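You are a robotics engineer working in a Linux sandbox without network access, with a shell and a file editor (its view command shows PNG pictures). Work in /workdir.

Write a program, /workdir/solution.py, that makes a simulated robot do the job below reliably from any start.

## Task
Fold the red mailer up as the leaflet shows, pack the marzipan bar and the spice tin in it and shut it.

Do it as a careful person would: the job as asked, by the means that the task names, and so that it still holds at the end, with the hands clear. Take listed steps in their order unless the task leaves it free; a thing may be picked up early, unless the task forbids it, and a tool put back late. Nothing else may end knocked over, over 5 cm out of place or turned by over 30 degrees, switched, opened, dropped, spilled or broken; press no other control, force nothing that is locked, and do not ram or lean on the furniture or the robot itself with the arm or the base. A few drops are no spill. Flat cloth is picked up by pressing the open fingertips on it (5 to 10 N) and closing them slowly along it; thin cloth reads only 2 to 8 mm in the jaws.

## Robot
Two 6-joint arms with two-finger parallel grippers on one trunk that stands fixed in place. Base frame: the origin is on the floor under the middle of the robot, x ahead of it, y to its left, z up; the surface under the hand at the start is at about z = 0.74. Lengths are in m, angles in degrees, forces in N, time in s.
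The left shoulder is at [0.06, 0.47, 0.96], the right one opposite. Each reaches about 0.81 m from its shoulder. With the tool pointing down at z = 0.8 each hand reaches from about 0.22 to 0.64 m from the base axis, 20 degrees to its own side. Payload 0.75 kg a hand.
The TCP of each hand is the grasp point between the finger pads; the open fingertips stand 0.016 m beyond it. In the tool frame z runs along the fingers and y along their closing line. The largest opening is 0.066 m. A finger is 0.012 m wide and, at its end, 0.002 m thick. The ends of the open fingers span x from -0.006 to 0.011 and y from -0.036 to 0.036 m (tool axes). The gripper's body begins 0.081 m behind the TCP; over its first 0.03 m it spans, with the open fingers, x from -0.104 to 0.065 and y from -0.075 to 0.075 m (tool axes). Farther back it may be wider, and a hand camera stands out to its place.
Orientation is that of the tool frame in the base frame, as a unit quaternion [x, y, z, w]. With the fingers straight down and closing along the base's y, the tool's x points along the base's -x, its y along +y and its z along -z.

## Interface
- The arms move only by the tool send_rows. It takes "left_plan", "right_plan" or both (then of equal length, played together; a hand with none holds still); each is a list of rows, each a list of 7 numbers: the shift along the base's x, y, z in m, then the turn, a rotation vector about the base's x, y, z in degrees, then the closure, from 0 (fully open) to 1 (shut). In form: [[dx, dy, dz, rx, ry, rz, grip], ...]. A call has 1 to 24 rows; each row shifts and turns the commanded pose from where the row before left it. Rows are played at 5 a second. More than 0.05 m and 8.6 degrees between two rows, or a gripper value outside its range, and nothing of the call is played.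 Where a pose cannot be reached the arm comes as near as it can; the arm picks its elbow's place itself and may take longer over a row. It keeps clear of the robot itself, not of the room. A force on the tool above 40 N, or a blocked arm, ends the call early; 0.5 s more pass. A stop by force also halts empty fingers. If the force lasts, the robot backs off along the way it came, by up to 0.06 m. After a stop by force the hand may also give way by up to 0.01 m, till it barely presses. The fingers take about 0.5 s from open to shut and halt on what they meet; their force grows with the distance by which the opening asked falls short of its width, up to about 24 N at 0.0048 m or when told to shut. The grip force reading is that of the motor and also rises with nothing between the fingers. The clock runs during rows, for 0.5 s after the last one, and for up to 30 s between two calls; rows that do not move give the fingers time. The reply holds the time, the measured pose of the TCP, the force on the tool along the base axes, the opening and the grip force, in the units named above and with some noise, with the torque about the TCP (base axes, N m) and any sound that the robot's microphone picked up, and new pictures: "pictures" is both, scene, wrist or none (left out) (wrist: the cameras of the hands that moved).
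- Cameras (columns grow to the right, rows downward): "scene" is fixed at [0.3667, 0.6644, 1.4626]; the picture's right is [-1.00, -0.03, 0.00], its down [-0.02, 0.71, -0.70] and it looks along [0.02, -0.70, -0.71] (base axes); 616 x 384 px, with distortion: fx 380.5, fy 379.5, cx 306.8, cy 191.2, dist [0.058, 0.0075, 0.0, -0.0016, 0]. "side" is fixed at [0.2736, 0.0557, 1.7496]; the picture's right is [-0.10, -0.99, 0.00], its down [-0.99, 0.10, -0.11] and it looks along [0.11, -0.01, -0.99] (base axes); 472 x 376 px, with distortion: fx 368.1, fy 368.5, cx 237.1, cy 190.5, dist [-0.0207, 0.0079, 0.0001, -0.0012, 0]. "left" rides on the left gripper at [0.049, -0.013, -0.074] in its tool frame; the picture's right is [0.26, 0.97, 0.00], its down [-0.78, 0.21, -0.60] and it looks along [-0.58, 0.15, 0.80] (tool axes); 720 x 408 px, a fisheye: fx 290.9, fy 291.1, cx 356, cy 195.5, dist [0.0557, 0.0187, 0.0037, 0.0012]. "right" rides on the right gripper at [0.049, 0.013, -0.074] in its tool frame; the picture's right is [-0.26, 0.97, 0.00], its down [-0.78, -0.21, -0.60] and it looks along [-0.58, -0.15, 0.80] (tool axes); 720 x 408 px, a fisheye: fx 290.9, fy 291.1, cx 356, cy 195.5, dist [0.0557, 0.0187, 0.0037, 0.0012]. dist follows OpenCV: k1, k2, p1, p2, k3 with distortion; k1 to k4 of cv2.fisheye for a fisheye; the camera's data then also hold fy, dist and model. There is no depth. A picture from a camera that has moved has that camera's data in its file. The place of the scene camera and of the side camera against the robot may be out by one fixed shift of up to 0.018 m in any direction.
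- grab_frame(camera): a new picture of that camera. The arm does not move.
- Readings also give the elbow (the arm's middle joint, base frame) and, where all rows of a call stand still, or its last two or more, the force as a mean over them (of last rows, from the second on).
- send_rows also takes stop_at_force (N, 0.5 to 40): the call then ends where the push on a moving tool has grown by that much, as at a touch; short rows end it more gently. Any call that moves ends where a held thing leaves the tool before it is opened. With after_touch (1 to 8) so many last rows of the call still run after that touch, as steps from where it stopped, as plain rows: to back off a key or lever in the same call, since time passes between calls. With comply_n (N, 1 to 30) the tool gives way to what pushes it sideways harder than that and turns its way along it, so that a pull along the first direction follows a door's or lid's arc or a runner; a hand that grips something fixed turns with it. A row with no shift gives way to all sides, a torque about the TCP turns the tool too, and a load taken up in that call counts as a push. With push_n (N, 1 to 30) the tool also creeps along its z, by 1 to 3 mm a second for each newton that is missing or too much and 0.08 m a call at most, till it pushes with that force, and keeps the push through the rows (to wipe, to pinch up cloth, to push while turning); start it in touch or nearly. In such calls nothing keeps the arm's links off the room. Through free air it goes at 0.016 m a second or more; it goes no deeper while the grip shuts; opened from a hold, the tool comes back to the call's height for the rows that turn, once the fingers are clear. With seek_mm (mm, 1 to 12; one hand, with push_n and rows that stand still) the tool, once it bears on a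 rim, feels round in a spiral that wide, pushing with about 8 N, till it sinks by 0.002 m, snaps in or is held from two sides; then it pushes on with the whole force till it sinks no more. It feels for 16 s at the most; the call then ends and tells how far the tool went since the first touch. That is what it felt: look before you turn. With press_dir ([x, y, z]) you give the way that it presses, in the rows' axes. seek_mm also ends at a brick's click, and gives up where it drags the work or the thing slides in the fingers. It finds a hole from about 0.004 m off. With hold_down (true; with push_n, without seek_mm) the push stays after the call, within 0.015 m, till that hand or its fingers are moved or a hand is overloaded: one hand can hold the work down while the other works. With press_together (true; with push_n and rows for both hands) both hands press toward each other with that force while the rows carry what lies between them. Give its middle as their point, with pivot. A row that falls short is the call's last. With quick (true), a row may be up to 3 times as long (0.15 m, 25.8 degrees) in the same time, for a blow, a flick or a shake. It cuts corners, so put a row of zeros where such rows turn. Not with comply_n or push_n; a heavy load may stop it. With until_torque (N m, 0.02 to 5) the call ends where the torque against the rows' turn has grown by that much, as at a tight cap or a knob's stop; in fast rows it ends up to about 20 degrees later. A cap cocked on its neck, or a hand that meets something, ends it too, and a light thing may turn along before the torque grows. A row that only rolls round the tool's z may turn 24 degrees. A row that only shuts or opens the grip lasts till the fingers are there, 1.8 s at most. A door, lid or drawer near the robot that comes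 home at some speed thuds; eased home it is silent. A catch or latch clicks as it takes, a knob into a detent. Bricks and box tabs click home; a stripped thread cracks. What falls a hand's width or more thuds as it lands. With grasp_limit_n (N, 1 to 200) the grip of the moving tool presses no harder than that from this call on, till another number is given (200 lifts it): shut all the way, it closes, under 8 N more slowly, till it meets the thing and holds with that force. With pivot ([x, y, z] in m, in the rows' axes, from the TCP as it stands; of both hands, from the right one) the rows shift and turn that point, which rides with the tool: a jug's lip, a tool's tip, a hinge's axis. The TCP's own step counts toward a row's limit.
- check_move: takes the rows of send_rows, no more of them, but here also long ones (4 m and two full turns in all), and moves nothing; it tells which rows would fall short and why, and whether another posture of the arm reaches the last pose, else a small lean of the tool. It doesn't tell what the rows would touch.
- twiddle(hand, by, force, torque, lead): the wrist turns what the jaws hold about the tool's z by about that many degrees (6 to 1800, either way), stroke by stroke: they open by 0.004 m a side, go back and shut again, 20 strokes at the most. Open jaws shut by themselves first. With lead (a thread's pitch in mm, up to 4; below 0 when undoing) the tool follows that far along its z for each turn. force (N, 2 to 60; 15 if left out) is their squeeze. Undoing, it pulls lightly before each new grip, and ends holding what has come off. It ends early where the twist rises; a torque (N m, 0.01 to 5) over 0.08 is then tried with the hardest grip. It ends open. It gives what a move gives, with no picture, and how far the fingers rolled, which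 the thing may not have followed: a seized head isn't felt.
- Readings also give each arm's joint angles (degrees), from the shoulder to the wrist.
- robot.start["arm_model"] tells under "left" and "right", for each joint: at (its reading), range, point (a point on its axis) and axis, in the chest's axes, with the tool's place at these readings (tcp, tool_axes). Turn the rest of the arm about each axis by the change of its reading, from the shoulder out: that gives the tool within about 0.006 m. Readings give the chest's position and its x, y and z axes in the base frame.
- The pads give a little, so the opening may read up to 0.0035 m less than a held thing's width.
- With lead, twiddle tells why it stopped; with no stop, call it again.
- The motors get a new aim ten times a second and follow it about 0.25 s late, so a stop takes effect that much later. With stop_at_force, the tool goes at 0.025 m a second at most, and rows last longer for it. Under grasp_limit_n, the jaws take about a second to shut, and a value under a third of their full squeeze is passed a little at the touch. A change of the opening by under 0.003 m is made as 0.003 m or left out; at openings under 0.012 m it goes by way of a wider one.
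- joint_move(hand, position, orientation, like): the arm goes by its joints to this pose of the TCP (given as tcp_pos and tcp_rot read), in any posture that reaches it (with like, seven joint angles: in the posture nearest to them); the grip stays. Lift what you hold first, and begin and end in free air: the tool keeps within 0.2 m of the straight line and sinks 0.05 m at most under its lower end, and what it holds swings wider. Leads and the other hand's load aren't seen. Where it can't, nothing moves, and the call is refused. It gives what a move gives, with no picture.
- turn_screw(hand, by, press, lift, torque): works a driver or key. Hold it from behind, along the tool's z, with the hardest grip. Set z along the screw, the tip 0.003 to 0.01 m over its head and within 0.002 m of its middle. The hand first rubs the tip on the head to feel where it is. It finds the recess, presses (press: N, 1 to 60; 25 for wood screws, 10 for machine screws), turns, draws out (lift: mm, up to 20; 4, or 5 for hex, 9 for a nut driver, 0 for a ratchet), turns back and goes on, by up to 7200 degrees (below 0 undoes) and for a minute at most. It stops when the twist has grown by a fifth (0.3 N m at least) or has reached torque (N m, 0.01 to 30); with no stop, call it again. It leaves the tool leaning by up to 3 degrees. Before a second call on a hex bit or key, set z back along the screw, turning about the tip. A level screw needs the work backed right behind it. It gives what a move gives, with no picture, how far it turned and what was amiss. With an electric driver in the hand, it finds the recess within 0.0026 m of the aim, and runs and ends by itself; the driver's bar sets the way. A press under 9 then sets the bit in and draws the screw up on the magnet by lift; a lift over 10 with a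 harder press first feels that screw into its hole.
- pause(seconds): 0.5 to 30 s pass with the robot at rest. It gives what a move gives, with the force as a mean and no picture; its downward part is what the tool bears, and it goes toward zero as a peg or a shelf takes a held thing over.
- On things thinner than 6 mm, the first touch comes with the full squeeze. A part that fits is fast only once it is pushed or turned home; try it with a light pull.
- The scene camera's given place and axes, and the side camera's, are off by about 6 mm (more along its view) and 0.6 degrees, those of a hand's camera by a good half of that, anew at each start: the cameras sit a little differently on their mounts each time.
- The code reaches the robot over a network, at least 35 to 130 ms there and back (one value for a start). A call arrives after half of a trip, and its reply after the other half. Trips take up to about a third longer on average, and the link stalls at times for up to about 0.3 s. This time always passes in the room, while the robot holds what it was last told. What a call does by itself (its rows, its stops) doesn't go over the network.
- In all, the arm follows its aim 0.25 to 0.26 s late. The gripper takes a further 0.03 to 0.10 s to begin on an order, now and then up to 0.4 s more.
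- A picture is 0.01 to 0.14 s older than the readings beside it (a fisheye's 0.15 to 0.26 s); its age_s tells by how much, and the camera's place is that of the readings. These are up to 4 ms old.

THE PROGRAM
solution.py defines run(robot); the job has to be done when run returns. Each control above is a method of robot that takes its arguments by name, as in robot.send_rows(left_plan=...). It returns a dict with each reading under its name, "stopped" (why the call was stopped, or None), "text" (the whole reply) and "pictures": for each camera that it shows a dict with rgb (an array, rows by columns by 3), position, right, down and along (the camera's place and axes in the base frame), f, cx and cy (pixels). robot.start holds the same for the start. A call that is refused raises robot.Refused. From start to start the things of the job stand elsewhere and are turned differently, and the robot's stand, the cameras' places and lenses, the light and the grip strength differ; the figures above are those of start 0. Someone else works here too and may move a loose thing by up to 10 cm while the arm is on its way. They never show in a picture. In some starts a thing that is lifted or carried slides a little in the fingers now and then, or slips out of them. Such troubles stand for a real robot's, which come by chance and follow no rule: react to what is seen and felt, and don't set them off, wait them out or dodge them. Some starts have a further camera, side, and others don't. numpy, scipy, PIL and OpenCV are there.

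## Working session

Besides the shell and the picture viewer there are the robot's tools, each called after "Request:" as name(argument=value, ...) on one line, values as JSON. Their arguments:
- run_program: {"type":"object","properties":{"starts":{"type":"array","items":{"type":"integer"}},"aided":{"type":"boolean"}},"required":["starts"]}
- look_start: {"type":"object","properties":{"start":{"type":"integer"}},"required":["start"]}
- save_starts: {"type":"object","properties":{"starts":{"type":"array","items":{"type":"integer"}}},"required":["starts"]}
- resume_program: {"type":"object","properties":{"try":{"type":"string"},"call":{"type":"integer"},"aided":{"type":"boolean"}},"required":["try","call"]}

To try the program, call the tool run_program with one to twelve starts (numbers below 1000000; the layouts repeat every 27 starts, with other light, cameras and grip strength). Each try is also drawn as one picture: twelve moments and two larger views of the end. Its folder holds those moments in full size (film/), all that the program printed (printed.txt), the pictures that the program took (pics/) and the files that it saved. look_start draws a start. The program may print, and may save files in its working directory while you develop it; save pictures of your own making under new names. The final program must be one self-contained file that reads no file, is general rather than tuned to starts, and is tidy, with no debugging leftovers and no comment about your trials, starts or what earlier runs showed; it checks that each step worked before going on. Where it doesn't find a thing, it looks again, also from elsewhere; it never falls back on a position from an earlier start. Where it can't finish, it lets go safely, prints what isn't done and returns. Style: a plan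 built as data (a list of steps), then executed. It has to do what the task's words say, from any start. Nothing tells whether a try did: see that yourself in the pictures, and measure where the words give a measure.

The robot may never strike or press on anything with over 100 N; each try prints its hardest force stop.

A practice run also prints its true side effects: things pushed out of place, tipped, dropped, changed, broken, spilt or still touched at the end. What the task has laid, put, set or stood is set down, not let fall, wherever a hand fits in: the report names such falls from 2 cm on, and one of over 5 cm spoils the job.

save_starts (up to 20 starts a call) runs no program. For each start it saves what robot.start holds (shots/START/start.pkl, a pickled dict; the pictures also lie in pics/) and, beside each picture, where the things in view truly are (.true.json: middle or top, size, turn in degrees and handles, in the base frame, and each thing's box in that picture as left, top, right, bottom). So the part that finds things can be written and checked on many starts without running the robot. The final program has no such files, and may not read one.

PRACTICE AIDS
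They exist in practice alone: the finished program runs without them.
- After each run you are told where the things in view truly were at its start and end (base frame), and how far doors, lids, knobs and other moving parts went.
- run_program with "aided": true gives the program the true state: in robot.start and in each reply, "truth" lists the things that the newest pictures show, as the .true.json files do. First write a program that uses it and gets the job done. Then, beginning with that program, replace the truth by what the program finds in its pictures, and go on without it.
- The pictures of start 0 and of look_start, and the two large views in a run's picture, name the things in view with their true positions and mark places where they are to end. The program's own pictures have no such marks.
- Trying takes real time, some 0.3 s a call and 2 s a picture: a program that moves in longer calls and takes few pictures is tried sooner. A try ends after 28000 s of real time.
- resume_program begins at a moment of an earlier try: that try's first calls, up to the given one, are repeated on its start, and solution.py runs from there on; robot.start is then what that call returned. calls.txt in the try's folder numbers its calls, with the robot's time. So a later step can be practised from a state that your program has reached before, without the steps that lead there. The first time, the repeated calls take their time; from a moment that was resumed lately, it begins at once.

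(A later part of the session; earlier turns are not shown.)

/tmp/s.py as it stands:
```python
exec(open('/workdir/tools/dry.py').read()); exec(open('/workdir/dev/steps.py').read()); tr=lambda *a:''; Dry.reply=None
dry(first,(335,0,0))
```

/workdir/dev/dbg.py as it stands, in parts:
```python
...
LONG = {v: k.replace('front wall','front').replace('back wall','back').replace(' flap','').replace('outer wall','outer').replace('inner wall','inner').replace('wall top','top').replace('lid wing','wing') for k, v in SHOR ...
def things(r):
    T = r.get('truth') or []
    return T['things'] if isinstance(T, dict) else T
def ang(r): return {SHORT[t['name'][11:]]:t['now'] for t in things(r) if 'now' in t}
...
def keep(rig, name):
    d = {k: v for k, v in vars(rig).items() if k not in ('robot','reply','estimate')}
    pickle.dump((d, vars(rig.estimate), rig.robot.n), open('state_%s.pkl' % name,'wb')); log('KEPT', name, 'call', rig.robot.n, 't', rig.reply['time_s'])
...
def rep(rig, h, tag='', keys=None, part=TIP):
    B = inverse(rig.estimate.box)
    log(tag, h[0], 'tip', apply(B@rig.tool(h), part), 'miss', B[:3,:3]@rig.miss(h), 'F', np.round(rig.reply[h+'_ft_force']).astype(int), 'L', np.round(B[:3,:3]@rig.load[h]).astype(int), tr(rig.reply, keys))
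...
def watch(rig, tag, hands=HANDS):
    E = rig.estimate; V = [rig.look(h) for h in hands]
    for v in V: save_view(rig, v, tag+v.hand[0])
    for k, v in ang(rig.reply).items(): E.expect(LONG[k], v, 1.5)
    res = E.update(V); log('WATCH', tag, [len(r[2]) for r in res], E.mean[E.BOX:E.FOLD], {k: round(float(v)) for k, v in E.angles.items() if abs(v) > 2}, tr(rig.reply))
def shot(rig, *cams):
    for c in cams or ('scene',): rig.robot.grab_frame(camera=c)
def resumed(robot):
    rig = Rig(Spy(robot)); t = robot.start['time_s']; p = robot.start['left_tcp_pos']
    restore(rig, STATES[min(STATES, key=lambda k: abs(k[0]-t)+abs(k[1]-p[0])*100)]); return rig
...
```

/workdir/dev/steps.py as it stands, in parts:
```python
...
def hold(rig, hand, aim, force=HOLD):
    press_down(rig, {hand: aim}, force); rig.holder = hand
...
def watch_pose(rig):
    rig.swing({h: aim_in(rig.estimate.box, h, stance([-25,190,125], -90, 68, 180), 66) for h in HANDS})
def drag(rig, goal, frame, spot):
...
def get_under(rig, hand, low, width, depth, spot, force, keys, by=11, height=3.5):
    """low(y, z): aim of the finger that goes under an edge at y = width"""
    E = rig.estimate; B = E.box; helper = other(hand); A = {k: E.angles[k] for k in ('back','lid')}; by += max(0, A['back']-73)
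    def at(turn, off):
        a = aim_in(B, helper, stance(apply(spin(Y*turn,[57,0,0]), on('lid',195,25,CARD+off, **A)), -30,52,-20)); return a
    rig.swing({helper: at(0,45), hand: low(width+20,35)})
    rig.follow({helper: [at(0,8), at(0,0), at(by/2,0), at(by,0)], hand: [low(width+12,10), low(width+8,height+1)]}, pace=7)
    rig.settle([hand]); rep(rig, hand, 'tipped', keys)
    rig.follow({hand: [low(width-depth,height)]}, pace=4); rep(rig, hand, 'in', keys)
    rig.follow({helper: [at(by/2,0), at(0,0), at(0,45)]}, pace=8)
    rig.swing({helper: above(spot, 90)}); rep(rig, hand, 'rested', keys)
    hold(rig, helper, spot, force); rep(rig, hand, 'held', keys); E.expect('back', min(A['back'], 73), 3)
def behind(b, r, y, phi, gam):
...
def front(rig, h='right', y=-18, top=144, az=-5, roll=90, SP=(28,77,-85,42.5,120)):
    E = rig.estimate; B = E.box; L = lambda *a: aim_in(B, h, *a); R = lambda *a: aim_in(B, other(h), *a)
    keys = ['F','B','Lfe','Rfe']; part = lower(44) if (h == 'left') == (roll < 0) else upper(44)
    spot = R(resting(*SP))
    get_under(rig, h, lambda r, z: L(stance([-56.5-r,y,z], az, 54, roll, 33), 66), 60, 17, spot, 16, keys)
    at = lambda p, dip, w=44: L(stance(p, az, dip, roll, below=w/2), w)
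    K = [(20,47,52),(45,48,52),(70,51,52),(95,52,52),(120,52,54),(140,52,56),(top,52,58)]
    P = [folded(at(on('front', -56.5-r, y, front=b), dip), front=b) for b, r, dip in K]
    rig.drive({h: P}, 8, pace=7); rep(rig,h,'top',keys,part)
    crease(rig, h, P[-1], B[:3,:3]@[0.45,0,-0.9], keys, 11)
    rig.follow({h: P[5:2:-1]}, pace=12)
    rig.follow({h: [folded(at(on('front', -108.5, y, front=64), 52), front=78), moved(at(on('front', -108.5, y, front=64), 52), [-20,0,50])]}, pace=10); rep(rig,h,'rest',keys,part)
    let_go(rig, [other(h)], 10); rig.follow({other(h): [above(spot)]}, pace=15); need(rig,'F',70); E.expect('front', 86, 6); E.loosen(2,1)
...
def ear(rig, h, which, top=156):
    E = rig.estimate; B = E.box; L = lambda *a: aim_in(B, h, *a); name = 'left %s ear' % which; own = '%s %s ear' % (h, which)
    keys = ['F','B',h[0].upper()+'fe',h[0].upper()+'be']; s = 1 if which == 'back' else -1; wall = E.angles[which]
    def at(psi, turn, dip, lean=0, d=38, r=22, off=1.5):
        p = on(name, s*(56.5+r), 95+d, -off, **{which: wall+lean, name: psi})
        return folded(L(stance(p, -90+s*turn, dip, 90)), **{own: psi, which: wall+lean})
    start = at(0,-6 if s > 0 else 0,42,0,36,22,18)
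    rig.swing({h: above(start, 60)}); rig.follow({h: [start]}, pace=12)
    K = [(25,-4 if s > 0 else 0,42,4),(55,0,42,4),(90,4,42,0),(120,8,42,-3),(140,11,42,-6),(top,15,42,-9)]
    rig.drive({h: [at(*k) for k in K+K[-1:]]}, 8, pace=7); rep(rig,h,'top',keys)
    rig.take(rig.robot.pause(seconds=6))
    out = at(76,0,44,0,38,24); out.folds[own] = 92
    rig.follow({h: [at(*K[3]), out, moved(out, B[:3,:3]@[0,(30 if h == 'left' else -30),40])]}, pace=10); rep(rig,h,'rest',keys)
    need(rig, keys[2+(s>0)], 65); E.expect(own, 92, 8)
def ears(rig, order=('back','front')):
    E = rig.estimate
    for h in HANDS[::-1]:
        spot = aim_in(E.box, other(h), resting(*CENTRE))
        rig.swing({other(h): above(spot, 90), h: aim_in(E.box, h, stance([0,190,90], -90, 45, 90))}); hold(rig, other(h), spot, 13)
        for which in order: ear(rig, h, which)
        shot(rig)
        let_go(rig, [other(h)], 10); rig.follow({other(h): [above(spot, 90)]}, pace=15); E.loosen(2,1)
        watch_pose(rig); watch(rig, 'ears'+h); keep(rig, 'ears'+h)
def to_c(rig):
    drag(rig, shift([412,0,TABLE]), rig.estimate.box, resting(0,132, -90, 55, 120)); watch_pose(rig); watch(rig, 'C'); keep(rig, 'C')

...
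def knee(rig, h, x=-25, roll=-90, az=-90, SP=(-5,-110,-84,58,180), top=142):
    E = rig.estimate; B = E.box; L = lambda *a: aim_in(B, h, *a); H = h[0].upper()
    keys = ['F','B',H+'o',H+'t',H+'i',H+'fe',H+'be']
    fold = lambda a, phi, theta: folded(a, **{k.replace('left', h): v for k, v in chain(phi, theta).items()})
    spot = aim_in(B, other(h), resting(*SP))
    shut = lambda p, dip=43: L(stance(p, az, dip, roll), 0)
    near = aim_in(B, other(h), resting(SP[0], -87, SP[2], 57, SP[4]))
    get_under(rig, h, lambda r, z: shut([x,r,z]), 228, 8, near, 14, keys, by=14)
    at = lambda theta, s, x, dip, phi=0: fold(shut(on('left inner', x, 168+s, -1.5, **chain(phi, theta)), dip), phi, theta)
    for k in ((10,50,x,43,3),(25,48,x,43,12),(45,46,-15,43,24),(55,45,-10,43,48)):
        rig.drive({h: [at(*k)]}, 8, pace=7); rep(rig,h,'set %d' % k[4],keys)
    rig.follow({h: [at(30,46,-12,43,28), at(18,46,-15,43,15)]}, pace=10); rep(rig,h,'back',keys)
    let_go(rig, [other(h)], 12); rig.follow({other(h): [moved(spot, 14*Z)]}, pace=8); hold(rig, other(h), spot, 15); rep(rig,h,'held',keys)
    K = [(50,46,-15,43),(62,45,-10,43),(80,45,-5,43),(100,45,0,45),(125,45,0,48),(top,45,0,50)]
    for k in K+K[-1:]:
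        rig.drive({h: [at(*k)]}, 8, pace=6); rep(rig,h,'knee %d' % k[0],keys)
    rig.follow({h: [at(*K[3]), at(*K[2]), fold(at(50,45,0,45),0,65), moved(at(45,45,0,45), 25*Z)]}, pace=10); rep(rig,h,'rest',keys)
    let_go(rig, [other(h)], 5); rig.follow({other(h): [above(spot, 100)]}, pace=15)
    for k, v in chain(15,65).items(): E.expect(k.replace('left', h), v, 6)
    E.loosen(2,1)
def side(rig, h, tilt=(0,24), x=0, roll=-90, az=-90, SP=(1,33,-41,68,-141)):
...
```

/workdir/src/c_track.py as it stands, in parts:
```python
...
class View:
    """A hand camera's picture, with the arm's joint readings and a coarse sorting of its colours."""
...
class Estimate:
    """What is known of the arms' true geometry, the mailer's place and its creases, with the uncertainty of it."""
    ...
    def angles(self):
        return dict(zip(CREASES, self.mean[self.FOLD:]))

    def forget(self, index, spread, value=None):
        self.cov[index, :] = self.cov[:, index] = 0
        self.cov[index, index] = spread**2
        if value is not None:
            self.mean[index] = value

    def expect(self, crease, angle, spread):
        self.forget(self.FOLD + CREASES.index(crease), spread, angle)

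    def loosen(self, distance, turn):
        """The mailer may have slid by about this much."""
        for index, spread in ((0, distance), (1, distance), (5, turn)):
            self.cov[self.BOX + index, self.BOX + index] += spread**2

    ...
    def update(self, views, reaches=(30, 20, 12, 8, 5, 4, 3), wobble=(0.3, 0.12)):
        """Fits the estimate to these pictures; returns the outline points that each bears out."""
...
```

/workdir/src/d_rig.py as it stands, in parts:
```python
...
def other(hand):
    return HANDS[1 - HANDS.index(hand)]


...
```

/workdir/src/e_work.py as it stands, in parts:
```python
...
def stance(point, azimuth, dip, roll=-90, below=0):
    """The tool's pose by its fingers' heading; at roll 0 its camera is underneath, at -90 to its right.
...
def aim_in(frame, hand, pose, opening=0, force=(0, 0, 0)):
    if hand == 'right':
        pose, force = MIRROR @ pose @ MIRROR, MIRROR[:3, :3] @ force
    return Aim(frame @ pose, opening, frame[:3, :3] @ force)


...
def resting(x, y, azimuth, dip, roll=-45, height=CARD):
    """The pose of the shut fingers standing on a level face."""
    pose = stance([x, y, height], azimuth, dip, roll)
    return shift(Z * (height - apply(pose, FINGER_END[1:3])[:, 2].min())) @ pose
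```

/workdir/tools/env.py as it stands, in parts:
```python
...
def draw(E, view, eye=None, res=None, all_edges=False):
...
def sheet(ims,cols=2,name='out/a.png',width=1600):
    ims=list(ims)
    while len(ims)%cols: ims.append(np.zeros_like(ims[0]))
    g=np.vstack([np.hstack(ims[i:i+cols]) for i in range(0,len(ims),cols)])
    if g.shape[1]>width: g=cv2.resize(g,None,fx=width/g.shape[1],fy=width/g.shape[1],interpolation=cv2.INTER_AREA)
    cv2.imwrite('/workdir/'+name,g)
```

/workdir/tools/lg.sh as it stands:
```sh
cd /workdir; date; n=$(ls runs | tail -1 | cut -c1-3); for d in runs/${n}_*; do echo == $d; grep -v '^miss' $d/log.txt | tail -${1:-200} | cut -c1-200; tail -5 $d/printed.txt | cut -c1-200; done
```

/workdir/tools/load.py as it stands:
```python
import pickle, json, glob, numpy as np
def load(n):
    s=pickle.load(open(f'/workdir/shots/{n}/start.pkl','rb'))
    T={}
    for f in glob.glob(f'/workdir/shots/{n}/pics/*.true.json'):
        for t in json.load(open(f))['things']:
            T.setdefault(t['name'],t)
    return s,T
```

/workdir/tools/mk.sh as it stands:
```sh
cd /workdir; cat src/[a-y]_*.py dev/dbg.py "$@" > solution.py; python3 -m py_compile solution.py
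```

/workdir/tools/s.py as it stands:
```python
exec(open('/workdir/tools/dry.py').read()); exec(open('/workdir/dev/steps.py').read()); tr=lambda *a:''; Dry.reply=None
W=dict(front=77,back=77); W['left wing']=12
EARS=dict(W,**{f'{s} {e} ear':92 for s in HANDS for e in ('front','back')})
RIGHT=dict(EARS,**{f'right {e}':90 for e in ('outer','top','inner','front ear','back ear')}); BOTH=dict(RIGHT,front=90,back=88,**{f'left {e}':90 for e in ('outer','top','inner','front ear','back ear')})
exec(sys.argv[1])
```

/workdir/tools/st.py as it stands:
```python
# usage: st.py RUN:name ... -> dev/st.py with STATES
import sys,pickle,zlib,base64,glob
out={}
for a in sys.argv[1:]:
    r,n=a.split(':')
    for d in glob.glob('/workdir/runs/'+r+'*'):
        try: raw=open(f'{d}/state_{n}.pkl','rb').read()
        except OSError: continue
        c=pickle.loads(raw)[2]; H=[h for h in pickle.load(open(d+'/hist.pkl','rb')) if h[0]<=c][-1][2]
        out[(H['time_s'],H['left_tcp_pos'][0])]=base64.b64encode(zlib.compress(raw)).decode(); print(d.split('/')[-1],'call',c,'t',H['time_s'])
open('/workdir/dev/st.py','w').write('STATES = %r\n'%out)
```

```bash
cd /workdir; bash tools/lg.sh
```

```text
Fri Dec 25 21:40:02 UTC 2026
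== runs/038_start5
grasp 52.5 11.0
down [-0.9 -0.3 3.6] 52.5
[{'name': 'spice tin', 'centre': [0.304, -0.377, 0.749], 'size': [0.086, 0.053, 0.018], 'yaw': -91.0, 'tilt': 0, 'foot_top_z': [0.74, 0.758]}]
tipped r tip [-96.7 20.6 24.3] miss [1.2 0.3 0.4] F [-3 -10 3] L [0 0 0] (470,3,754 y14 t12) F=-0.0 B=73.0 Lfe=0.0 Rfe=0.1
in r tip [-73.8 19.6 22.0] miss [-0.9 -0.7 -0.9] F [-6 -11 4] L [0 0 0] (470,3,754 y14 t12) F=-0.0 B=73.0 Lfe=0.0 Rfe=0.1
rested r tip [-72.9 20.6 22.1] miss [0.0 0.3 -0.8] F [-2 -5 2] L [0 0 0] (470,3,748 y14 t7) F=-0.0 B=72.5 Lfe=0.0 Rfe=0.1
held r tip [-73.4 20.3 19.6] miss [-0.5 0.0 -3.3] F [-2 -4 1] L [0 0 0] (470,3,742 y14 t0) F=14.2 B=72.5 Lfe=0.0 Rfe=0.1
top r tip [-15.4 20.7 36.4] miss [-0.0 2.8 3.2] F [-11 -12 6] L [2 -1 -2] (472,4,741 y14 t0) F=134.7 B=72.6 Lfe=-0.5 Rfe=-0.4
crease r tip [3.8 22.0 45.9] miss [0.4 2.4 1.1] F [-3 0 9] L [0 0 0] (472,4,741 y14 t0) F=136.4 B=72.6 Lfe=-3.3 Rfe=-3.3
crease r tip [2.5 20.8 41.8] miss [-0.9 1.2 -2.9] F [-8 -5 12] L [0 0 0] (472,4,741 y15 t0) F=138.9 B=72.6 Lfe=-7.8 Rfe=-7.8
held r tip [2.6 20.4 41.2] miss [-0.7 0.8 -3.6] F [-6 -1 10] L [0 0 0] (472,4,741 y15 t0) F=140.2 B=72.6 Lfe=-10.8 Rfe=-10.8
rest r tip [-99.8 24.3 98.6] miss [0.4 1.5 0.8] F [6 13 -5] L [0 0 0] (472,4,741 y15 t0) F=83.3 B=72.6 Lfe=-0.7 Rfe=-0.7
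WATCH walls [59, 67] [470.4 1.4 740.0 -0.0 0.0 14.4] {'front': 86, 'back': 73, 'left back ear': -10, 'left wing': 14, 'right back ear': -10} (472,4,741 y15 t0) Lbe=-10.1 Lfe=-0.7 Lw=14.4 Rbe=-10.2 Rfe
KEPT walls call 177 t 322.3
drag l tip [-21.6 143.2 5.3] miss [2.6 2.2 1.0] F [9 -3 -1] L [1 -7 0] (426,1,741 y4 t0) 
drag r tip [-90.5 -114.1 5.6] miss [-0.8 0.7 1.3] F [6 1 -1] L [1 5 0] (426,1,741 y4 t0) 
WATCH C [51, 20] [417.6 -0.8 740.0 -0.0 0.0 2.0] {'front': 86, 'back': 73, 'left back ear': -10, 'left wing': 14, 'right back ear': -10} (425,1,742 y4 t0) Lbe=-10.1 Lfe=-0.6 Lw=14.4 Rbe=-10.2 Rfe=-0.6
KEPT C call 188 t 339.6
top r tip [48.9 -60.8 29.0] miss [-1.0 0.7 -0.1] F [-8 -6 5] L [1 1 0] (427,-1,741 y4 t0) F=83.0 B=72.7 Rfe=-0.6 Rbe=-13.2
rest r tip [29.7 -136.8 75.3] miss [0.8 0.2 0.4] F [10 5 -8] L [0 0 0] (427,-1,741 y4 t0) F=83.0 B=72.7 Rfe=-0.6 Rbe=-13.1
ABORT Rbe=-13.1
```

View /workdir/runs/038_start5/film.png

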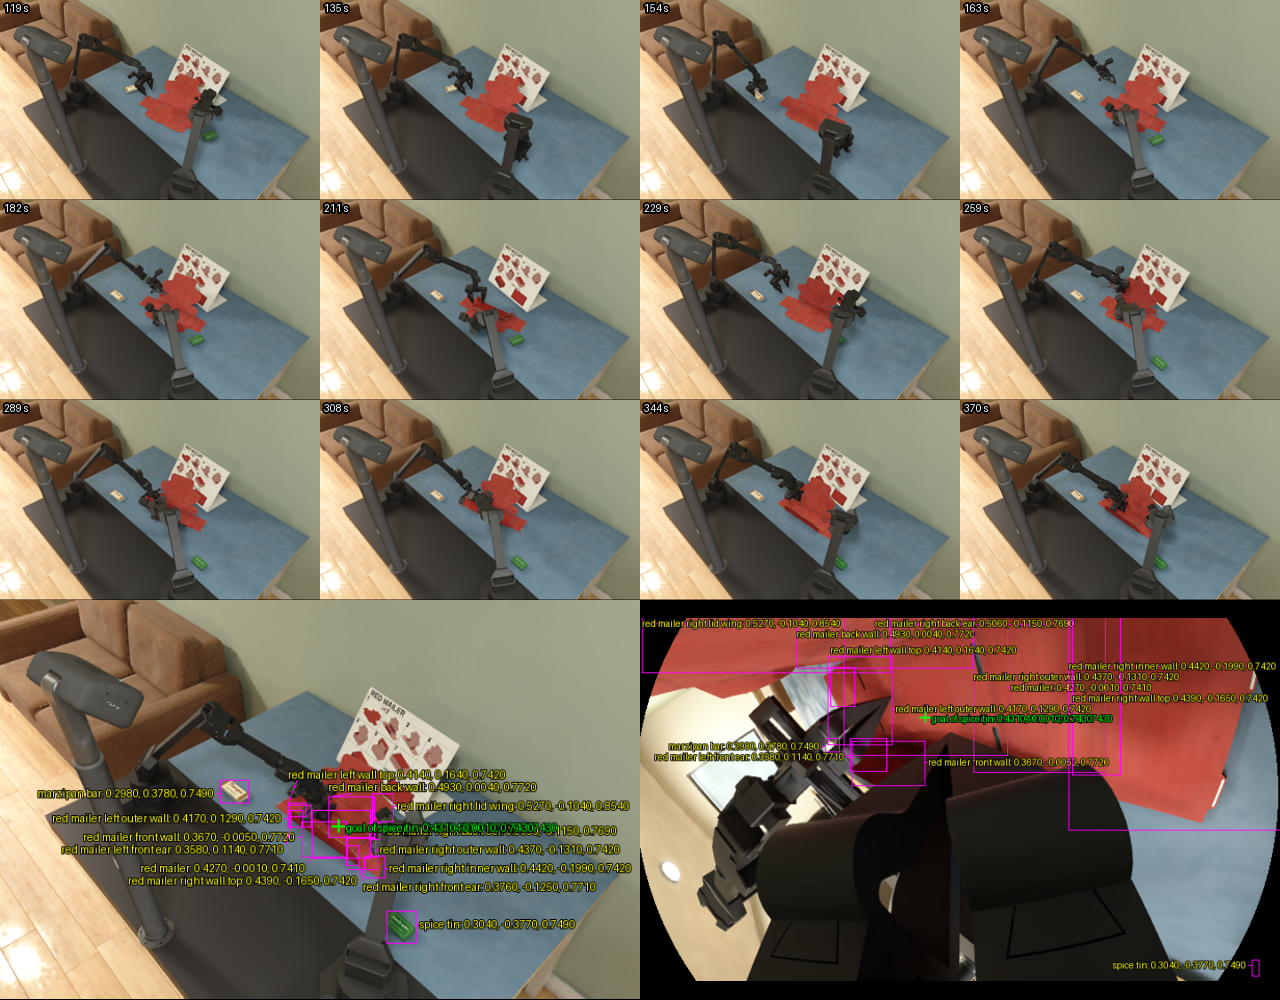

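```bash
cd /workdir; cat tools/env.py; cat tools/f.py | head -40; ls runs/038_start5/ runs/038_start5/pics | head -60; cat tools/v.sh
```

```text
import sys, glob, pickle, time, json
sys.path.insert(0,'/workdir/tools')
for _f in sorted(glob.glob('/workdir/src/[a-y]_*.py')): exec(compile(open(_f).read(),_f,'exec'))
from load import load
np.set_printoptions(precision=2, suppress=True, linewidth=200)
def draw(E, view, eye=None, res=None, all_edges=False):
    im=view.picture['rgb'][...,::-1].copy(); eye=E.camera(view) if eye is None else eye
    if all_edges:
        for n,p in fold_up(E.angles).items():
            for u in E.pixels(view,eye,apply(E.box@p,PANELS[n].rim+Z*1.4)): cv2.circle(im,(int(round(u[0])),int(round(u[1]))),0,(255,255,255),-1)
    for u in E.outline(view,eye)[1]: cv2.circle(im,(int(round(u[0])),int(round(u[1]))),1,(0,255,255),-1)
    if res:
        for u,n,g in zip(*res[:3]): cv2.line(im,tuple(np.round(u).astype(int).tolist()),tuple(np.round(u+n*g*10).astype(int).tolist()),(0,255,0),1)
    return im[::-1,::-1].copy()
def sheet(ims,cols=2,name='out/a.png',width=1600):
    ims=list(ims)
    while len(ims)%cols: ims.append(np.zeros_like(ims[0]))
    g=np.vstack([np.hstack(ims[i:i+cols]) for i in range(0,len(ims),cols)])
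    if g.shape[1]>width: g=cv2.resize(g,None,fx=width/g.shape[1],fy=width/g.shape[1],interpolation=cv2.INTER_AREA)
    cv2.imwrite('/workdir/'+name,g)
# f.py RUN hand a b yaw keys: contact force from the joints' deflections
import pickle,sys,glob
exec(open('/workdir/tools/env.py').read())
d=sorted(glob.glob('/workdir/runs/'+sys.argv[1]+'*'))[-1]; h=sys.argv[2]; a,b,yaw=int(sys.argv[3]),int(sys.argv[4]),float(sys.argv[5]); keys=sys.argv[6].split(',')
import os; os.chdir('/tmp'); exec(open('/workdir/dev/dbg.py').read()); R=spin(Z*-yaw)[:3,:3]
for n,c,r in pickle.load(open(d+'/hist.pkl','rb')):
    if a<=n<=b:
        q=backward(h,read_pose(r,h)); cmd=backward(h,c[h][0]); sag,trail=friction_band(h,q); dq=cmd-q; dq[:3]+=sag
        band=np.r_[trail,0.16,0.2,0.09]*STIFFNESS; J=tip_rates(h,q).T/RAD/1000; tau=dq*STIFFNESS
        f=np.linalg.lstsq(J/band[:,None],tau/band,rcond=None)[0]
        print(n,'z%.1f'%(r[h+'_tcp_pos'][2]*1000-740),'cmdF',R@c[h][2],'est',R@f,'res/band',(tau-J@f)/band,'q',q[1:3],tr(r,keys).split(') ')[-1])
runs/038_start5/:
calls.txt
film
film.png
hist.pkl
log.txt
pics
printed.txt
solution.py
state_C.pkl
state_walls.pkl
view_177_wallsl.pkl
view_177_wallsr.pkl
view_188_Cl.pkl
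view_188_Cr.pkl

runs/038_start5/pics:
167_right.json
167_right.png
168_scene.json
168_scene.png
179_right.json
179_right.png
213_left.json
213_left.png
214_right.json
214_right.png
225_left.json
225_left.png
226_right.json
226_right.png
# usage: v.sh cam skip cols  -> out/a.png of last run
cd /workdir; d=$(ls -d runs/* | tail -1)
python3 - "$d" "$@" <<'P'
import cv2,numpy as np,glob,sys
d,cam,skip,cols=sys.argv[1],sys.argv[2],int(sys.argv[3]),int(sys.argv[4])
f=sorted(x for x in glob.glob(d+'/pics/*.png') if any(x.endswith(c+'.png') for c in cam.split(',')))[skip:]
ims=[]
for x in f:
    im=cv2.imread(x)
    if im.shape[1]==720: im=im[::-1,::-1]
    o=np.zeros((408,720,3),np.uint8); o[:im.shape[0],:im.shape[1]]=im[:408,:720]
    cv2.putText(o,x.split('/')[-1][:-4],(5,20),0,0.6,(0,255,255),2); ims.append(o)
while len(ims)%cols: ims.append(np.zeros_like(ims[0]))
g=np.vstack([np.hstack(ims[i:i+cols]) for i in range(0,len(ims),cols)])
if g.shape[1]>1600: g=cv2.resize(g,None,fx=1600/g.shape[1],fy=1600/g.shape[1],interpolation=cv2.INTER_AREA)
cv2.imwrite('out/a.png',g)
P
```

```bash
cd /workdir; cat >> tools/env.py <<'E'
def saved(f):
    h,pic,q,w,e,truth,qs,ws=pickle.load(open(f,'rb')); E=Estimate(e['mounts']); vars(E).update(e); return View(h,pic,q,w),E,truth
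E
python3 - <<'E'
exec(open('/workdir/tools/env.py').read())
ims=[]
for f in sorted(glob.glob('runs/038_start5/view_*')):
    v,E,t=saved(f); ims.append(draw(E,v))
sheet(ims)
E
```

```text
(no output)
```

View /workdir/out/a.png

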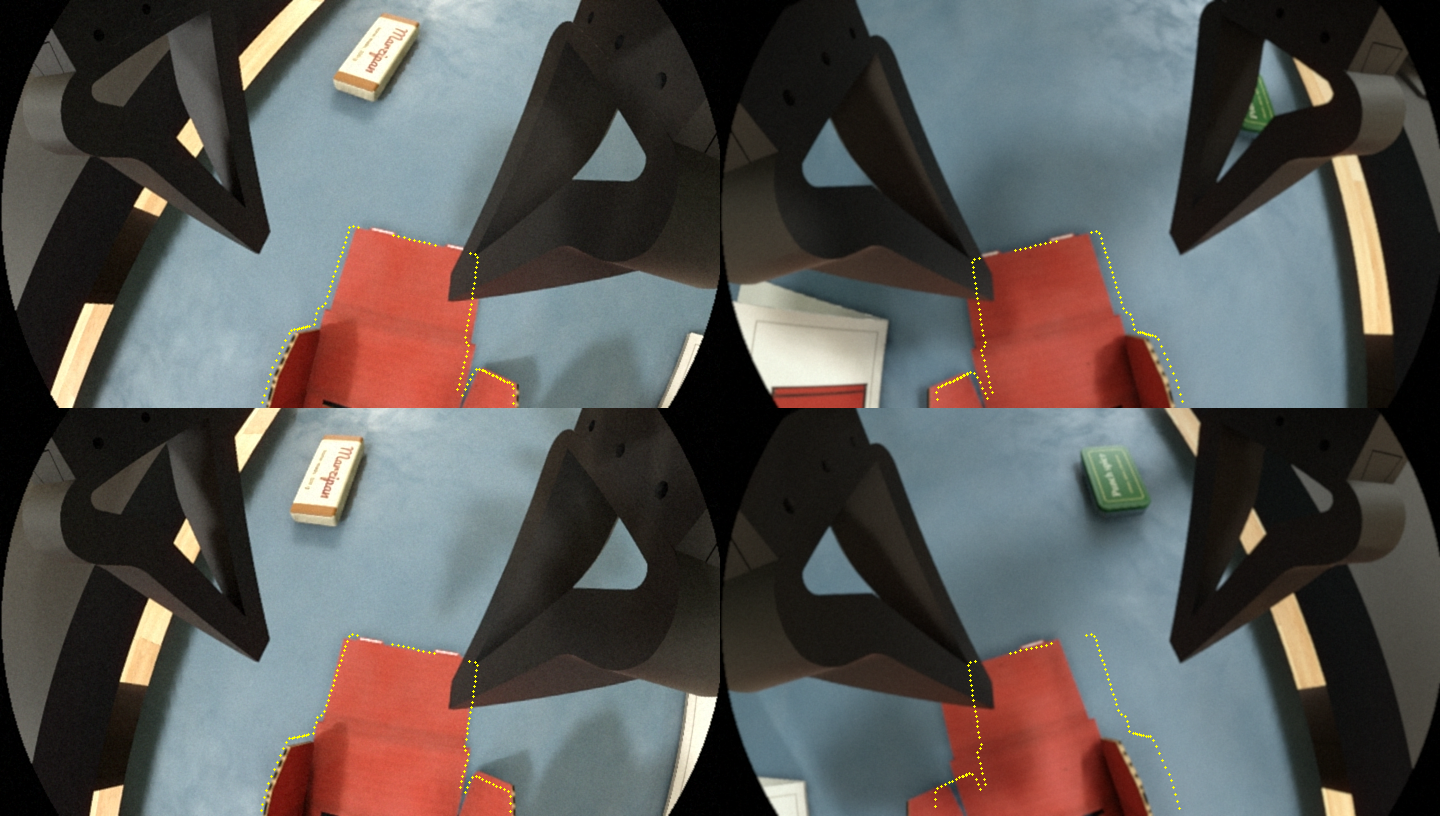

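```bash
cd /workdir; python3 - <<'E'
s=open('dev/steps.py').read()
s=s.replace("stance([-25,190,125], -90, 68, 180), 66)","stance([-30,155,140], -85, 42, 180), 66)")
s=s.replace("start = at(0,-6 if s > 0 else 0,42,0,36,22,18)","start = at(min(0, E.angles[own]),-6 if s > 0 else 0,42,0,36,22,18)")
s=s.replace("hold(rig, helper, spot, force); rep(rig, hand, 'held', keys); E.expect('back', min(A['back'], 73), 3)","hold(rig, helper, spot, force); rep(rig, hand, 'held', keys); E.expect('back', min(A['back'], 73), 3); E.loosen(4, 1.5); watch(rig, 'under')")
s=s.replace("""60, 17, spot, 16, keys)
""","""60, 17, spot, 16, keys); B = E.box
""")
s=s.replace("""228, 8, near, 14, keys, by=14)
""","""228, 10, near, 14, keys, by=14); B = E.box; spot = aim_in(B, other(h), resting(*SP))
""")
s=s.replace("hold(rig, other(h), spot, 13)\n        for which","hold(rig, other(h), spot, 13); watch(rig, 'ear'+h)\n        for which")
open('dev/steps.py','w').write(s)
s=open('dev/dbg.py').read()
s=s.replace("""    for k, v in ang(rig.reply).items(): E.expect(LONG[k], v, 1.5)
""","""    for k, v in ang(rig.reply).items(): E.expect(LONG[k], v, 1.5)
    for m in things(rig.reply):
        if m['name'] == 'red mailer':
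            for i, v, s in ((0, m['centre'][0]*1000-1, 3), (1, m['centre'][1]*1000-1, 3), (5, m['yaw']+90, 1.5)): E.forget(E.BOX+i, s, v)
""")
open('dev/dbg.py','w').write(s)
E
python3 tools/s.py "
A=dict(front=83,back=73); A.update({'left back ear':-13,'right back ear':-13,'left wing':14})
dry(ears,(426,0,4),A); dry(watch_pose,(412,0,0),EARS);dry(watch_pose,(472,0,15),dict(back=50)); dry(watch_pose,(335,0,0),{})"
cat > dev/x4.py <<'E'
def run(robot):
    rig = resumed(robot)
    watch_pose(rig); watch(rig, 'C0'); to_c(rig)
    ears(rig); knee(rig, 'right'); watch_pose(rig); watch(rig, 'kneeright'); keep(rig, 'kneeright'); side(rig, 'right'); watch_pose(rig); watch(rig, 'right'); keep(rig, 'right')
E
python3 tools/st.py 038:C; bash tools/mk.sh dev/st.py dev/steps.py dev/x4.py
```

```text
r:fing/Rbaea -1..0 10/-13/73-12/55/77
r:fing/Rfrea -1..0 23/25/87-24/55/87 28/156/74-29/156/74
l:fing/Lbaea -1..0 46/-13/73-48/55/77
l:fing/Lfrea -1..0 59/25/87-60/55/87 64/156/74-65/156/74
038_start5 call 188 t 339.6
```

```bash
cd /workdir; python3 - <<'E'
s=open('dev/steps.py').read()
s=s.replace("start = at(min(0, E.angles[own]),-6 if s > 0 else 0,42,0,36,22,18)","psi = min(0, E.angles[own]); start = at(psi,psi-6 if s > 0 else psi,42,0,36,22,19)")
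open('dev/steps.py','w').write(s)
E
python3 tools/s.py "
A=dict(front=83,back=73); A.update({'left back ear':-13,'right back ear':-13,'left wing':14})
dry(ears,(412,0,0),A)"; bash tools/mk.sh dev/st.py dev/steps.py dev/x4.py
```

```text
r:fing/Rbaea -1..-1 10/-13/73-12/55/77
r:fing/Rfrea -1..0 23/25/87-24/55/87 28/156/74-29/156/74
l:fing/Lbaea -1..-1 46/-13/73-48/55/77
l:fing/Lfrea -1..0 59/25/87-60/55/87 64/156/74-65/156/74
```

```bash
cd /workdir; python3 tools/s.py "
A=dict(front=83,back=70); A.update({'left back ear':-13,'left wing':14}); B=shift([412,0,740])
for off in (19,24,28,32):
  for turn in (-19,-10):
    a=aim_in(B,'left',stance(on('left back ear',56.5+22,95+36,-off,back=70,left_back_ear=-13),-90+turn,42,90))
    print(off,turn,end=' '); worst([(B,A,{'left':moved(a,t*12/60*Z-t*a.pose[:3,2])},'left') for t in (0,10,20,40,60)],n=3)
"
```

```text
19 -19 fing+/Lbaea -1@0; tip+/Lbaea 3@2; fing-/Lbaea 3@0
19 -10 fing+/Lbaea -1@0; fing-/Lbaea 1@0; tip+/Lbaea 1@2
24 -19 fing+/Lbaea 0@0; fing-/Lbaea 6@0; rail/Lwi 8@0
24 -10 fing+/Lbaea -1@0; fing-/Lbaea 3@0; tip+/Lbaea 5@2
28 -19 fing+/Lbaea 2@0; rail/Lwi 8@0; fing-/Lbaea 8@0
28 -10 fing+/Lbaea 0@0; fing-/Lbaea 5@0; rail/Lwi 7@0
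32 -19 fing+/Lbaea 4@0; rail/Lwi 8@0; fing-/Lbaea 11@0
32 -10 fing+/Lbaea 2@0; rail/Lwi 7@0; fing-/Lbaea 8@0
```

```bash
cd /workdir; sed -i 's/else psi,42,0,36,22,19)/else psi,42,0,36,22,32 if s > 0 else 24)/' dev/steps.py; python3 tools/s.py "
A=dict(front=73,back=70); A.update({'left back ear':-13,'right back ear':-13,'left wing':14})
dry(ears,(412,0,0),A)"; bash tools/mk.sh dev/st.py dev/steps.py dev/x4.py
```

```text
r:rail/Rwi 5..5 10/-13/70
r:fing/Rbaea -1..-1 11/25/74-12/55/74
r:fing/Rfrea -1..-0 23/25/77-24/55/77
l:fing/Lbaea -1..-1 47/25/74-48/55/74
l:fing/Lfrea -1..-0 59/25/77-60/55/77
```

Request:
resume_program(try="038_start5", call=188, aided=true)

```text
start 5: the program ran to its end; ended at 621 s after 158 calls; force stops 0; side effects: none; picture: runs/039_start5/film.png
truly, at the start (base frame, m): red mailer middle [0.318, -0.026, 0.741], turned -97.0 degrees; marzipan bar middle [0.429, 0.366, 0.749], turned -18.0 degrees; red mailer inside top [0.322, -0.026, 0.743], turned -97.0 degrees; spice tin middle [0.493, -0.297, 0.749], turned 163.0 degrees; red mailer left wall top middle [0.337, 0.138, 0.741], turned to 0.0 degrees (shut 90.0, open 0.0); red mailer left outer wall middle [0.333, 0.103, 0.741], turned to -0.0 degrees (shut 90.0, open 0.0); red mailer left inner wall middle [0.341, 0.172, 0.741], turned to 0.0 degrees (shut 90.0, open 0.0); red mailer left front ear middle [0.246, 0.104, 0.741], turned to -0.0 degrees (shut 90.0, open 0.0); red mailer left back ear middle [0.418, 0.083, 0.741], turned to 0.0 degrees (shut 90.0, open 0.0); red mailer front wall middle [0.231, -0.015, 0.741], turned to 0.0 degrees (shut 90.0, open 0.0); red mailer back wall middle [0.405, -0.036, 0.741], turned to -0.0 degrees (shut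 90.0, open 0.0); red mailer left lid wing middle [0.504, 0.063, 0.741], turned to 0.0 degrees (shut 90.0, open 0.0); red mailer right outer wall middle [0.302, -0.155, 0.741], turned to -0.0 degrees (shut 90.0, open 0.0); red mailer right wall top middle [0.298, -0.189, 0.741], turned to 0.0 degrees (shut 90.0, open 0.0); red mailer right inner wall middle [0.294, -0.223, 0.741], turned to 0.0 degrees (shut 90.0, open 0.0); red mailer right back ear middle [0.389, -0.155, 0.741], turned to 0.0 degrees (shut 90.0, open 0.0)
truly, at the end (base frame, m): red mailer middle [0.421, 0.007, 0.741], turned -84.0 degrees; marzipan bar middle [0.298, 0.378, 0.749], turned -89.0 degrees; red mailer inside top [0.425, 0.007, 0.743], turned -84.0 degrees; spice tin middle [0.304, -0.377, 0.749], turned -91.0 degrees; red mailer left lid wing middle [0.465, 0.121, 0.86], turned to 14.1 degrees (shut 90.0, open 0.0); red mailer right lid wing middle [0.493, -0.097, 0.86], turned to -1.2 degrees (shut 90.0, open 0.0); red mailer right wall top middle [0.43, -0.088, 0.806], turned to 69.6 degrees (shut 90.0, open 0.0); red mailer right front ear middle [0.396, -0.091, 0.774], turned to 89.5 degrees (shut 90.0, open 0.0); red mailer right outer wall middle [0.431, -0.091, 0.773], turned to 89.8 degrees (shut 90.0, open 0.0); red mailer right inner wall middle [0.43, -0.084, 0.776], turned to 109.1 degrees (shut 90.0, open 0.0); red mailer left front ear middle [0.377, 0.094, 0.774], turned to 100.1 degrees (shut 90.0, open 0.0); red mailer right back ear middle [0.463, -0.085, 0.773], turned to 89.5 degrees (shut 90.0, open 0.0); red mailer left wall top middle [0.405, 0.171, 0.742], turned to 0.3 degrees (shut 90.0, open 0.0); red mailer left inner wall middle [0.402, 0.205, 0.742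], turned to -0.1 degrees (shut 90.0, open 0.0); red mailer left back ear middle [0.445, 0.102, 0.773], turned to 97.0 degrees (shut 90.0, open 0.0); red mailer left outer wall middle [0.409, 0.136, 0.742], turned to 0.3 degrees (shut 90.0, open 0.0)
truly, parts that move: red mailer left wall top turns from 90 (shut) to 0 (open) degrees: 0 at the start, 0 to 0.4 on the way, 0.3 at the end; red mailer left outer wall turns from 90 (shut) to 0 (open) degrees: -0 at the start, -0.1 to 0.8 on the way, 0.3 at the end; red mailer left inner wall turns from 90 (shut) to 0 (open) degrees: 0 at the start, -0.1 to 0 on the way, -0.1 at the end; red mailer left front ear turns from 90 (shut) to 0 (open) degrees: -0 at the start, -10.8 to 172 on the way, 100.1 at the end; red mailer left back ear turns from 90 (shut) to 0 (open) degrees: 0 at the start, -12.8 to 165.1 on the way, 97 at the end; red mailer front wall turns from 90 (shut) to 0 (open) degrees: 0 at the start, 0 to 140.2 on the way, 83.7 at the end; red mailer back wall turns from 90 (shut) to 0 (open) degrees: -0 at the start, -0 to 92.4 on the way, 87.6 at the end; red mailer left lid wing turns from 90 (shut) to 0 (open) degrees: 0 at the start, 0 to 14.4 on the way, 14.1 at the end
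```

```bash
cd /workdir; bash tools/lg.sh | cut -c1-175
```

```text
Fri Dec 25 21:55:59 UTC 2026
== runs/039_start5
WATCH C0 [39, 85] [424.3 -0.7 740.0 -0.0 -0.0 4.0] {'front': 86, 'back': 73, 'left back ear': -10, 'left wing': 14, 'right back ear': -10} (425,1,742 y4 t0) Lbe=-10.1 Lfe=-0.6
drag l tip [-4.2 133.4 5.2] miss [-1.3 0.1 0.9] F [8 -6 2] L [2 -2 0] (418,1,741 y2 t0) 
drag r tip [-18.6 -133.9 5.3] miss [2.9 -3.8 1.1] F [8 2 0] L [0 3 0] (418,1,741 y2 t0) 
WATCH C [43, 68] [416.1 -0.1 740.0 0.0 -0.0 1.8] {'front': 86, 'back': 73, 'left back ear': -10, 'left wing': 14, 'right back ear': -10} (417,1,742 y2 t0) Lbe=-10.1 Lfe=-0.6 L
KEPT C call 199 t 355.5
WATCH earright [12, 30] [417.9 -0.8 740.0 0.0 -0.0 1.8] {'front': 83, 'back': 73, 'left back ear': -10, 'left wing': 14, 'right back ear': -10} (419,0,741 y2 t0) B=72.9 F=83.0
top r tip [47.6 -59.8 28.7] miss [-2.3 1.7 -0.4] F [-8 -6 6] L [4 3 -1] (419,0,741 y2 t0) F=83.0 B=69.5 Rfe=-0.6 Rbe=161.4
rest r tip [29.4 -137.7 75.0] miss [0.4 -0.7 0.0] F [10 5 -8] L [0 0 0] (419,0,741 y2 t0) F=83.0 B=69.5 Rfe=-0.6 Rbe=96.1
top r tip [-47.3 -61.9 26.7] miss [-2.1 -0.4 -0.8] F [4 2 3] L [0 1 1] (419,0,741 y2 t0) F=71.1 B=69.5 Rfe=163.5 Rbe=96.1
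rest r tip [-23.1 -136.9 69.4] miss [0.4 0.1 -0.2] F [9 5 -8] L [0 0 0] (419,0,741 y2 t0) F=71.1 B=69.5 Rfe=97.7 Rbe=96.0
WATCH earsright [44, 98] [417.7 -1.8 740.0 0.0 -0.0 1.7] {'front': 83, 'back': 73, 'left back ear': -10, 'left wing': 14, 'right front ear': 98, 'right back ear': 96} (419,-1,
KEPT earsright call 233 t 418.5
WATCH earleft [41, 5] [418.5 -1.2 740.0 0.0 -0.0 1.6] {'front': 71, 'back': 70, 'left back ear': -10, 'left wing': 14, 'right front ear': 98, 'right back ear': 96} (420,1,741 
top l tip [49.6 59.9 29.2] miss [-1.8 -1.5 -0.2] F [-7 6 6] L [4 -4 -1] (420,1,741 y2 t0) F=71.1 B=68.8 Lfe=-0.6 Lbe=163.4
rest l tip [30.6 137.5 75.1] miss [-0.2 0.4 -1.3] F [9 -5 -7] L [0 0 0] (420,1,741 y2 t0) F=71.1 B=68.8 Lfe=-0.6 Lbe=97.3
top l tip [-53.9 62.4 27.4] miss [-3.1 0.9 -1.9] F [3 0 2] L [1 -2 1] (420,1,741 y2 t0) F=69.0 B=68.8 Lfe=171.5 Lbe=97.3
rest l tip [-30.4 136.3 76.1] miss [-0.4 -0.7 0.2] F [7 -5 -7] L [0 0 0] (420,1,741 y2 t0) F=67.1 B=68.8 Lfe=101.9 Lbe=97.3
WATCH earsleft [75, 99] [419.0 -0.0 740.0 0.0 -0.0 1.6] {'front': 71, 'back': 70, 'left front ear': 102, 'left back ear': 97, 'left wing': 14, 'right front ear': 98, 'right ba
KEPT earsleft call 267 t 481.4
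tipped r tip [-25.8 -236.2 4.8] miss [-0.8 -0.2 0.3] F [-5 -2 6] L [0 0 0] (422,1,756 y2 t14) B=68.8 Ro=0.0 Rt=0.5 Ri=-0.0 Rfe=97.6 Rbe=96.0
in r tip [-26.6 -217.9 3.3] miss [-1.6 0.1 -0.2] F [-6 -3 6] L [0 0 0] (425,8,755 y1 t13) B=68.8 Ro=0.3 Rt=0.4 Ri=-0.0 Rfe=97.6 Rbe=96.0
rested r tip [-25.4 -217.5 2.9] miss [-0.4 0.5 -0.6] F [-3 -2 3] L [0 0 0] (425,8,755 y1 t13) F=67.6 B=68.7 Ro=0.3 Rt=0.4 Ri=-0.0 Rfe=97.6 Rbe=96.0
held r tip [-25.0 -217.5 2.8] miss [0.0 0.5 -0.7] F [-3 -2 3] L [0 0 0] (425,9,741 y2 t0) F=69.4 B=68.9 Ro=4.5 Rt=2.4 Ri=2.0 Rfe=92.5 Rbe=96.0
WATCH under [14, 10] [422.9 8.2 740.0 0.0 -0.0 1.9] {'front': 69, 'back': 69, 'left front ear': 100, 'left back ear': 97, 'left wing': 14, 'right front ear': 92, 'right back e
set 3 r tip [-27.0 -224.4 10.3] miss [-2.0 -7.2 -3.8] F [-5 -7 -8] L [3 5 -1] (424,9,741 y2 t0) F=69.4 B=68.9 Ro=3.9 Rt=5.9 Ri=5.6 Rfe=92.5 Rbe=95.9
set 12 r tip [-22.6 -206.7 44.6] miss [2.4 -0.8 0.4] F [4 -2 -7] L [1 4 0] (423,9,741 y3 t0) F=69.4 B=68.9 Ro=7.0 Rt=22.0 Ri=16.7 Rfe=92.5 Rbe=95.9
set 24 r tip [-18.7 -177.1 72.8] miss [-3.7 1.6 -1.7] F [-5 -3 -6] L [1 0 1] (423,9,741 y3 t0) F=69.5 B=68.9 Ro=20.3 Rt=34.4 Ri=16.9 Rfe=92.5 Rbe=95.9
set 48 r tip [-9.0 -132.9 100.0] miss [1.0 0.2 0.6] F [0 -2 -7] L [-2 -2 2] (423,9,741 y3 t0) F=69.5 B=69.0 Ro=48.8 Rt=38.5 Ri=14.0 Rfe=92.5 Rbe=95.9
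back r tip [-16.1 -204.6 42.1] miss [-1.1 0.8 -1.0] F [2 0 4] L [0 0 0] (423,9,741 y3 t0) F=69.5 B=69.0 Ro=20.7 Rt=18.9 Ri=6.0 Rfe=92.5 Rbe=95.9
held r tip [-16.8 -205.2 40.7] miss [-1.8 0.2 -2.5] F [3 0 1] L [0 0 0] (422,7,742 y3 t0) F=75.5 B=69.5 Ro=16.3 Rt=19.3 Ri=5.9 Rfe=77.3 Rbe=95.9
knee 50 r tip [-14.5 -199.2 38.0] miss [0.5 -0.8 -0.9] F [-7 -4 4] L [0 0 1] (422,7,742 y3 t0) F=75.5 B=69.5 Ro=15.6 Rt=23.2 Ri=7.4 Rfe=77.2 Rbe=95.9
knee 62 r tip [-8.5 -190.1 44.9] miss [1.5 -0.8 0.0] F [-1 0 -8] L [-1 0 1] (422,7,742 y3 t0) F=75.5 B=69.5 Ro=18.6 Rt=25.9 Ri=8.6 Rfe=77.4 Rbe=95.9
knee 80 r tip [-5.7 -173.2 52.2] miss [-0.7 1.3 0.8] F [-1 -2 -7] L [-1 0 1] (422,7,742 y3 t0) F=75.5 B=69.5 Ro=23.7 Rt=31.0 Ri=10.7 Rfe=77.5 Rbe=95.9
knee 100 r tip [1.1 -160.1 52.0] miss [1.1 -3.4 -0.9] F [-10 -8 5] L [1 3 0] (422,7,742 y3 t0) F=75.5 B=69.5 Ro=30.5 Rt=40.1 Ri=11.4 Rfe=77.8 Rbe=95.9
knee 125 r tip [4.0 -137.1 47.6] miss [4.0 -1.7 1.5] F [-4 -10 6] L [-2 4 -1] (422,7,742 y3 t0) F=75.5 B=69.5 Ro=28.6 Rt=106.3 Ri=11.1 Rfe=77.7 Rbe=95.9
knee 142 r tip [6.9 -136.4 43.0] miss [6.9 -12.0 5.7] F [-14 -23 20] L [1 6 -4] (422,9,743 y4 t1) F=76.0 B=69.5 Ro=25.3 Rt=120.4 Ri=-1.9 Rfe=77.6 Rbe=95.9
knee 142 r tip [9.0 -137.8 38.4] miss [9.0 -13.4 1.1] F [-11 -21 17] L [2 7 -4] (421,10,742 y5 t0) F=76.9 B=69.5 Ro=19.9 Rt=127.1 Ri=-6.0 Rfe=76.6 Rbe=95.9
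rest r tip [0.5 -199.3 58.4] miss [0.5 1.5 -1.4] F [8 4 -8] L [0 0 0] (421,10,742 y5 t0) F=77.0 B=69.6 Ro=11.4 Rt=64.0 Ri=1.4 Rfe=77.0 Rbe=95.9
WATCH kneeright [68, 55] [417.9 7.5 740.0 0.0 -0.0 4.3] {'front': 69, 'back': 70, 'left front ear': 100, 'left back ear': 97, 'left wing': 14, 'right front ear': 79, 'right ba
KEPT kneeright call 304 t 542.5
back r tip [57.4 -113.5 132.2] miss [0.5 -1.5 -2.7] F [16 6 -7] L [0 0 0] (419,9,741 y4 t0) F=76.8 B=92.4 lid=0.6
front r tip [-63.4 -53.1 49.6] miss [-6.7 1.9 -3.4] F [-12 -13 4] L [0 0 0] (419,9,741 y4 t0) F=91.9 B=88.2 lid=0.8
erect r tip [-89.6 -69.1 118.2] miss [0.4 1.6 1.0] F [6 9 -5] L [0 0 0] (419,9,741 y4 t0) F=83.7 B=88.2 lid=0.8
KEPT erect call 313 t 576.8
(3, 134) r tip [7.1 -154.1 23.9] miss [7.1 -12.4 2.2] F [-13 -20 18] L [3 6 -4] (420,9,741 y5 t0) F=83.6 B=88.2 Ro=35.2 Rt=122.5 Ri=-6.6 Rfe=84.3 Rbe=95.8
(8, 130) r tip [8.3 -149.4 27.2] miss [8.3 -10.0 0.9] F [-10 -16 15] L [2 7 -4] (421,9,741 y6 t0) F=83.5 B=88.0 Ro=40.3 Rt=121.6 Ri=-5.7 Rfe=98.1 Rbe=95.9
(20, 120) r tip [-3.7 -130.7 36.1] miss [-3.7 5.3 -1.6] F [6 1 -7] L [1 4 -2] (420,9,741 y5 t0) F=83.5 B=87.8 Ro=33.6 Rt=115.1 Ri=5.5 Rfe=98.5 Rbe=96.9
(38, 108) r tip [-3.4 -120.1 50.2] miss [-3.4 5.6 -1.6] F [1 0 -8] L [-1 1 1] (420,9,741 y5 t0) F=83.5 B=87.8 Ro=39.7 Rt=105.8 Ri=4.3 Rfe=97.7 Rbe=96.0
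(60, 88) r tip [-0.5 -107.5 65.7] miss [-0.5 0.7 -1.0] F [0 -2 -9] L [-1 0 3] (421,9,741 y5 t0) F=83.5 B=87.8 Ro=59.6 Rt=85.4 Ri=2.9 Rfe=97.7 Rbe=96.0
(80, 72) r tip [2.6 -88.6 73.4] miss [2.6 -0.9 0.7] F [2 0 -9] L [-3 -1 3] (421,9,741 y5 t0) F=83.5 B=87.8 Ro=78.5 Rt=69.7 Ri=1.6 Rfe=97.7 Rbe=96.0
(89, 68) r tip [0.4 -77.7 72.0] miss [0.4 -0.3 0.2] F [2 0 -6] L [-3 -1 3] (421,9,741 y5 t0) F=83.5 B=87.8 Ro=88.1 Rt=68.7 Ri=1.6 Rfe=97.7 Rbe=96.0
(90, 95) r tip [-0.1 -71.7 58.4] miss [-0.1 1.5 1.0] F [-7 -10 3] L [-3 -2 3] (421,9,741 y5 t0) F=83.6 B=87.8 Ro=90.5 Rt=87.8 Ri=6.5 Rfe=97.6 Rbe=96.0
(90, 120) r tip [0.3 -75.8 39.8] miss [0.3 0.1 0.9] F [-5 -7 4] L [-3 -2 2] (421,9,741 y5 t0) F=84.0 B=87.8 Ro=90.5 Rt=89.9 Ri=33.2 Rfe=95.2 Rbe=96.2
(90, 145) r tip [-3.2 -80.5 24.6] miss [-3.2 1.8 -0.9] F [-4 -7 6] L [-2 -2 2] (421,9,741 y5 t0) F=84.5 B=87.8 Ro=89.7 Rt=92.5 Ri=56.9 Rfe=92.1 Rbe=93.1
(90, 165) r tip [-1.1 -85.5 22.7] miss [-1.1 3.5 2.5] F [3 7 9] L [-2 -3 0] (421,10,741 y6 t0) F=85.6 B=87.7 Ro=89.1 Rt=96.9 Ri=64.5 Rfe=89.8 Rbe=89.6
KEPT rollright call 338 t 607.1
pinch w11.2 r tip [-0.6 -90.9 24.1] miss [-0.6 3.8 4.7] F [1 4 3] L [0 0 0] (422,10,741 y6 t0) F=83.7 B=87.6 Ro=90.3 Rt=68.8 Ri=107.3 Rfe=90.2 Rbe=90.1
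KEPT pinchright call 339 t 609.5
open r tip [-0.2 -96.2 16.8] miss [-0.2 -1.5 -2.6] F [2 2 4] L [0 0 0] (422,10,741 y6 t0) F=83.7 B=87.6 Ro=89.8 Rt=69.4 Ri=109.3 Rfe=89.5 Rbe=89.5
away r tip [-18.4 -93.3 75.8] miss [2.0 1.4 -1.2] F [8 10 -6] L [0 0 0] (422,10,741 y6 t0) F=83.7 B=87.6 Ro=89.8 Rt=69.4 Ri=109.3 Rfe=89.5 Rbe=89.5
WATCH right [83, 76] [419.9 6.3 740.0 0.0 -0.0 5.3] {'front': 86, 'back': 88, 'left front ear': 100, 'left back ear': 97, 'left wing': 14, 'right front ear': 90, 'right back e
KEPT right call 346 t 620.6
```

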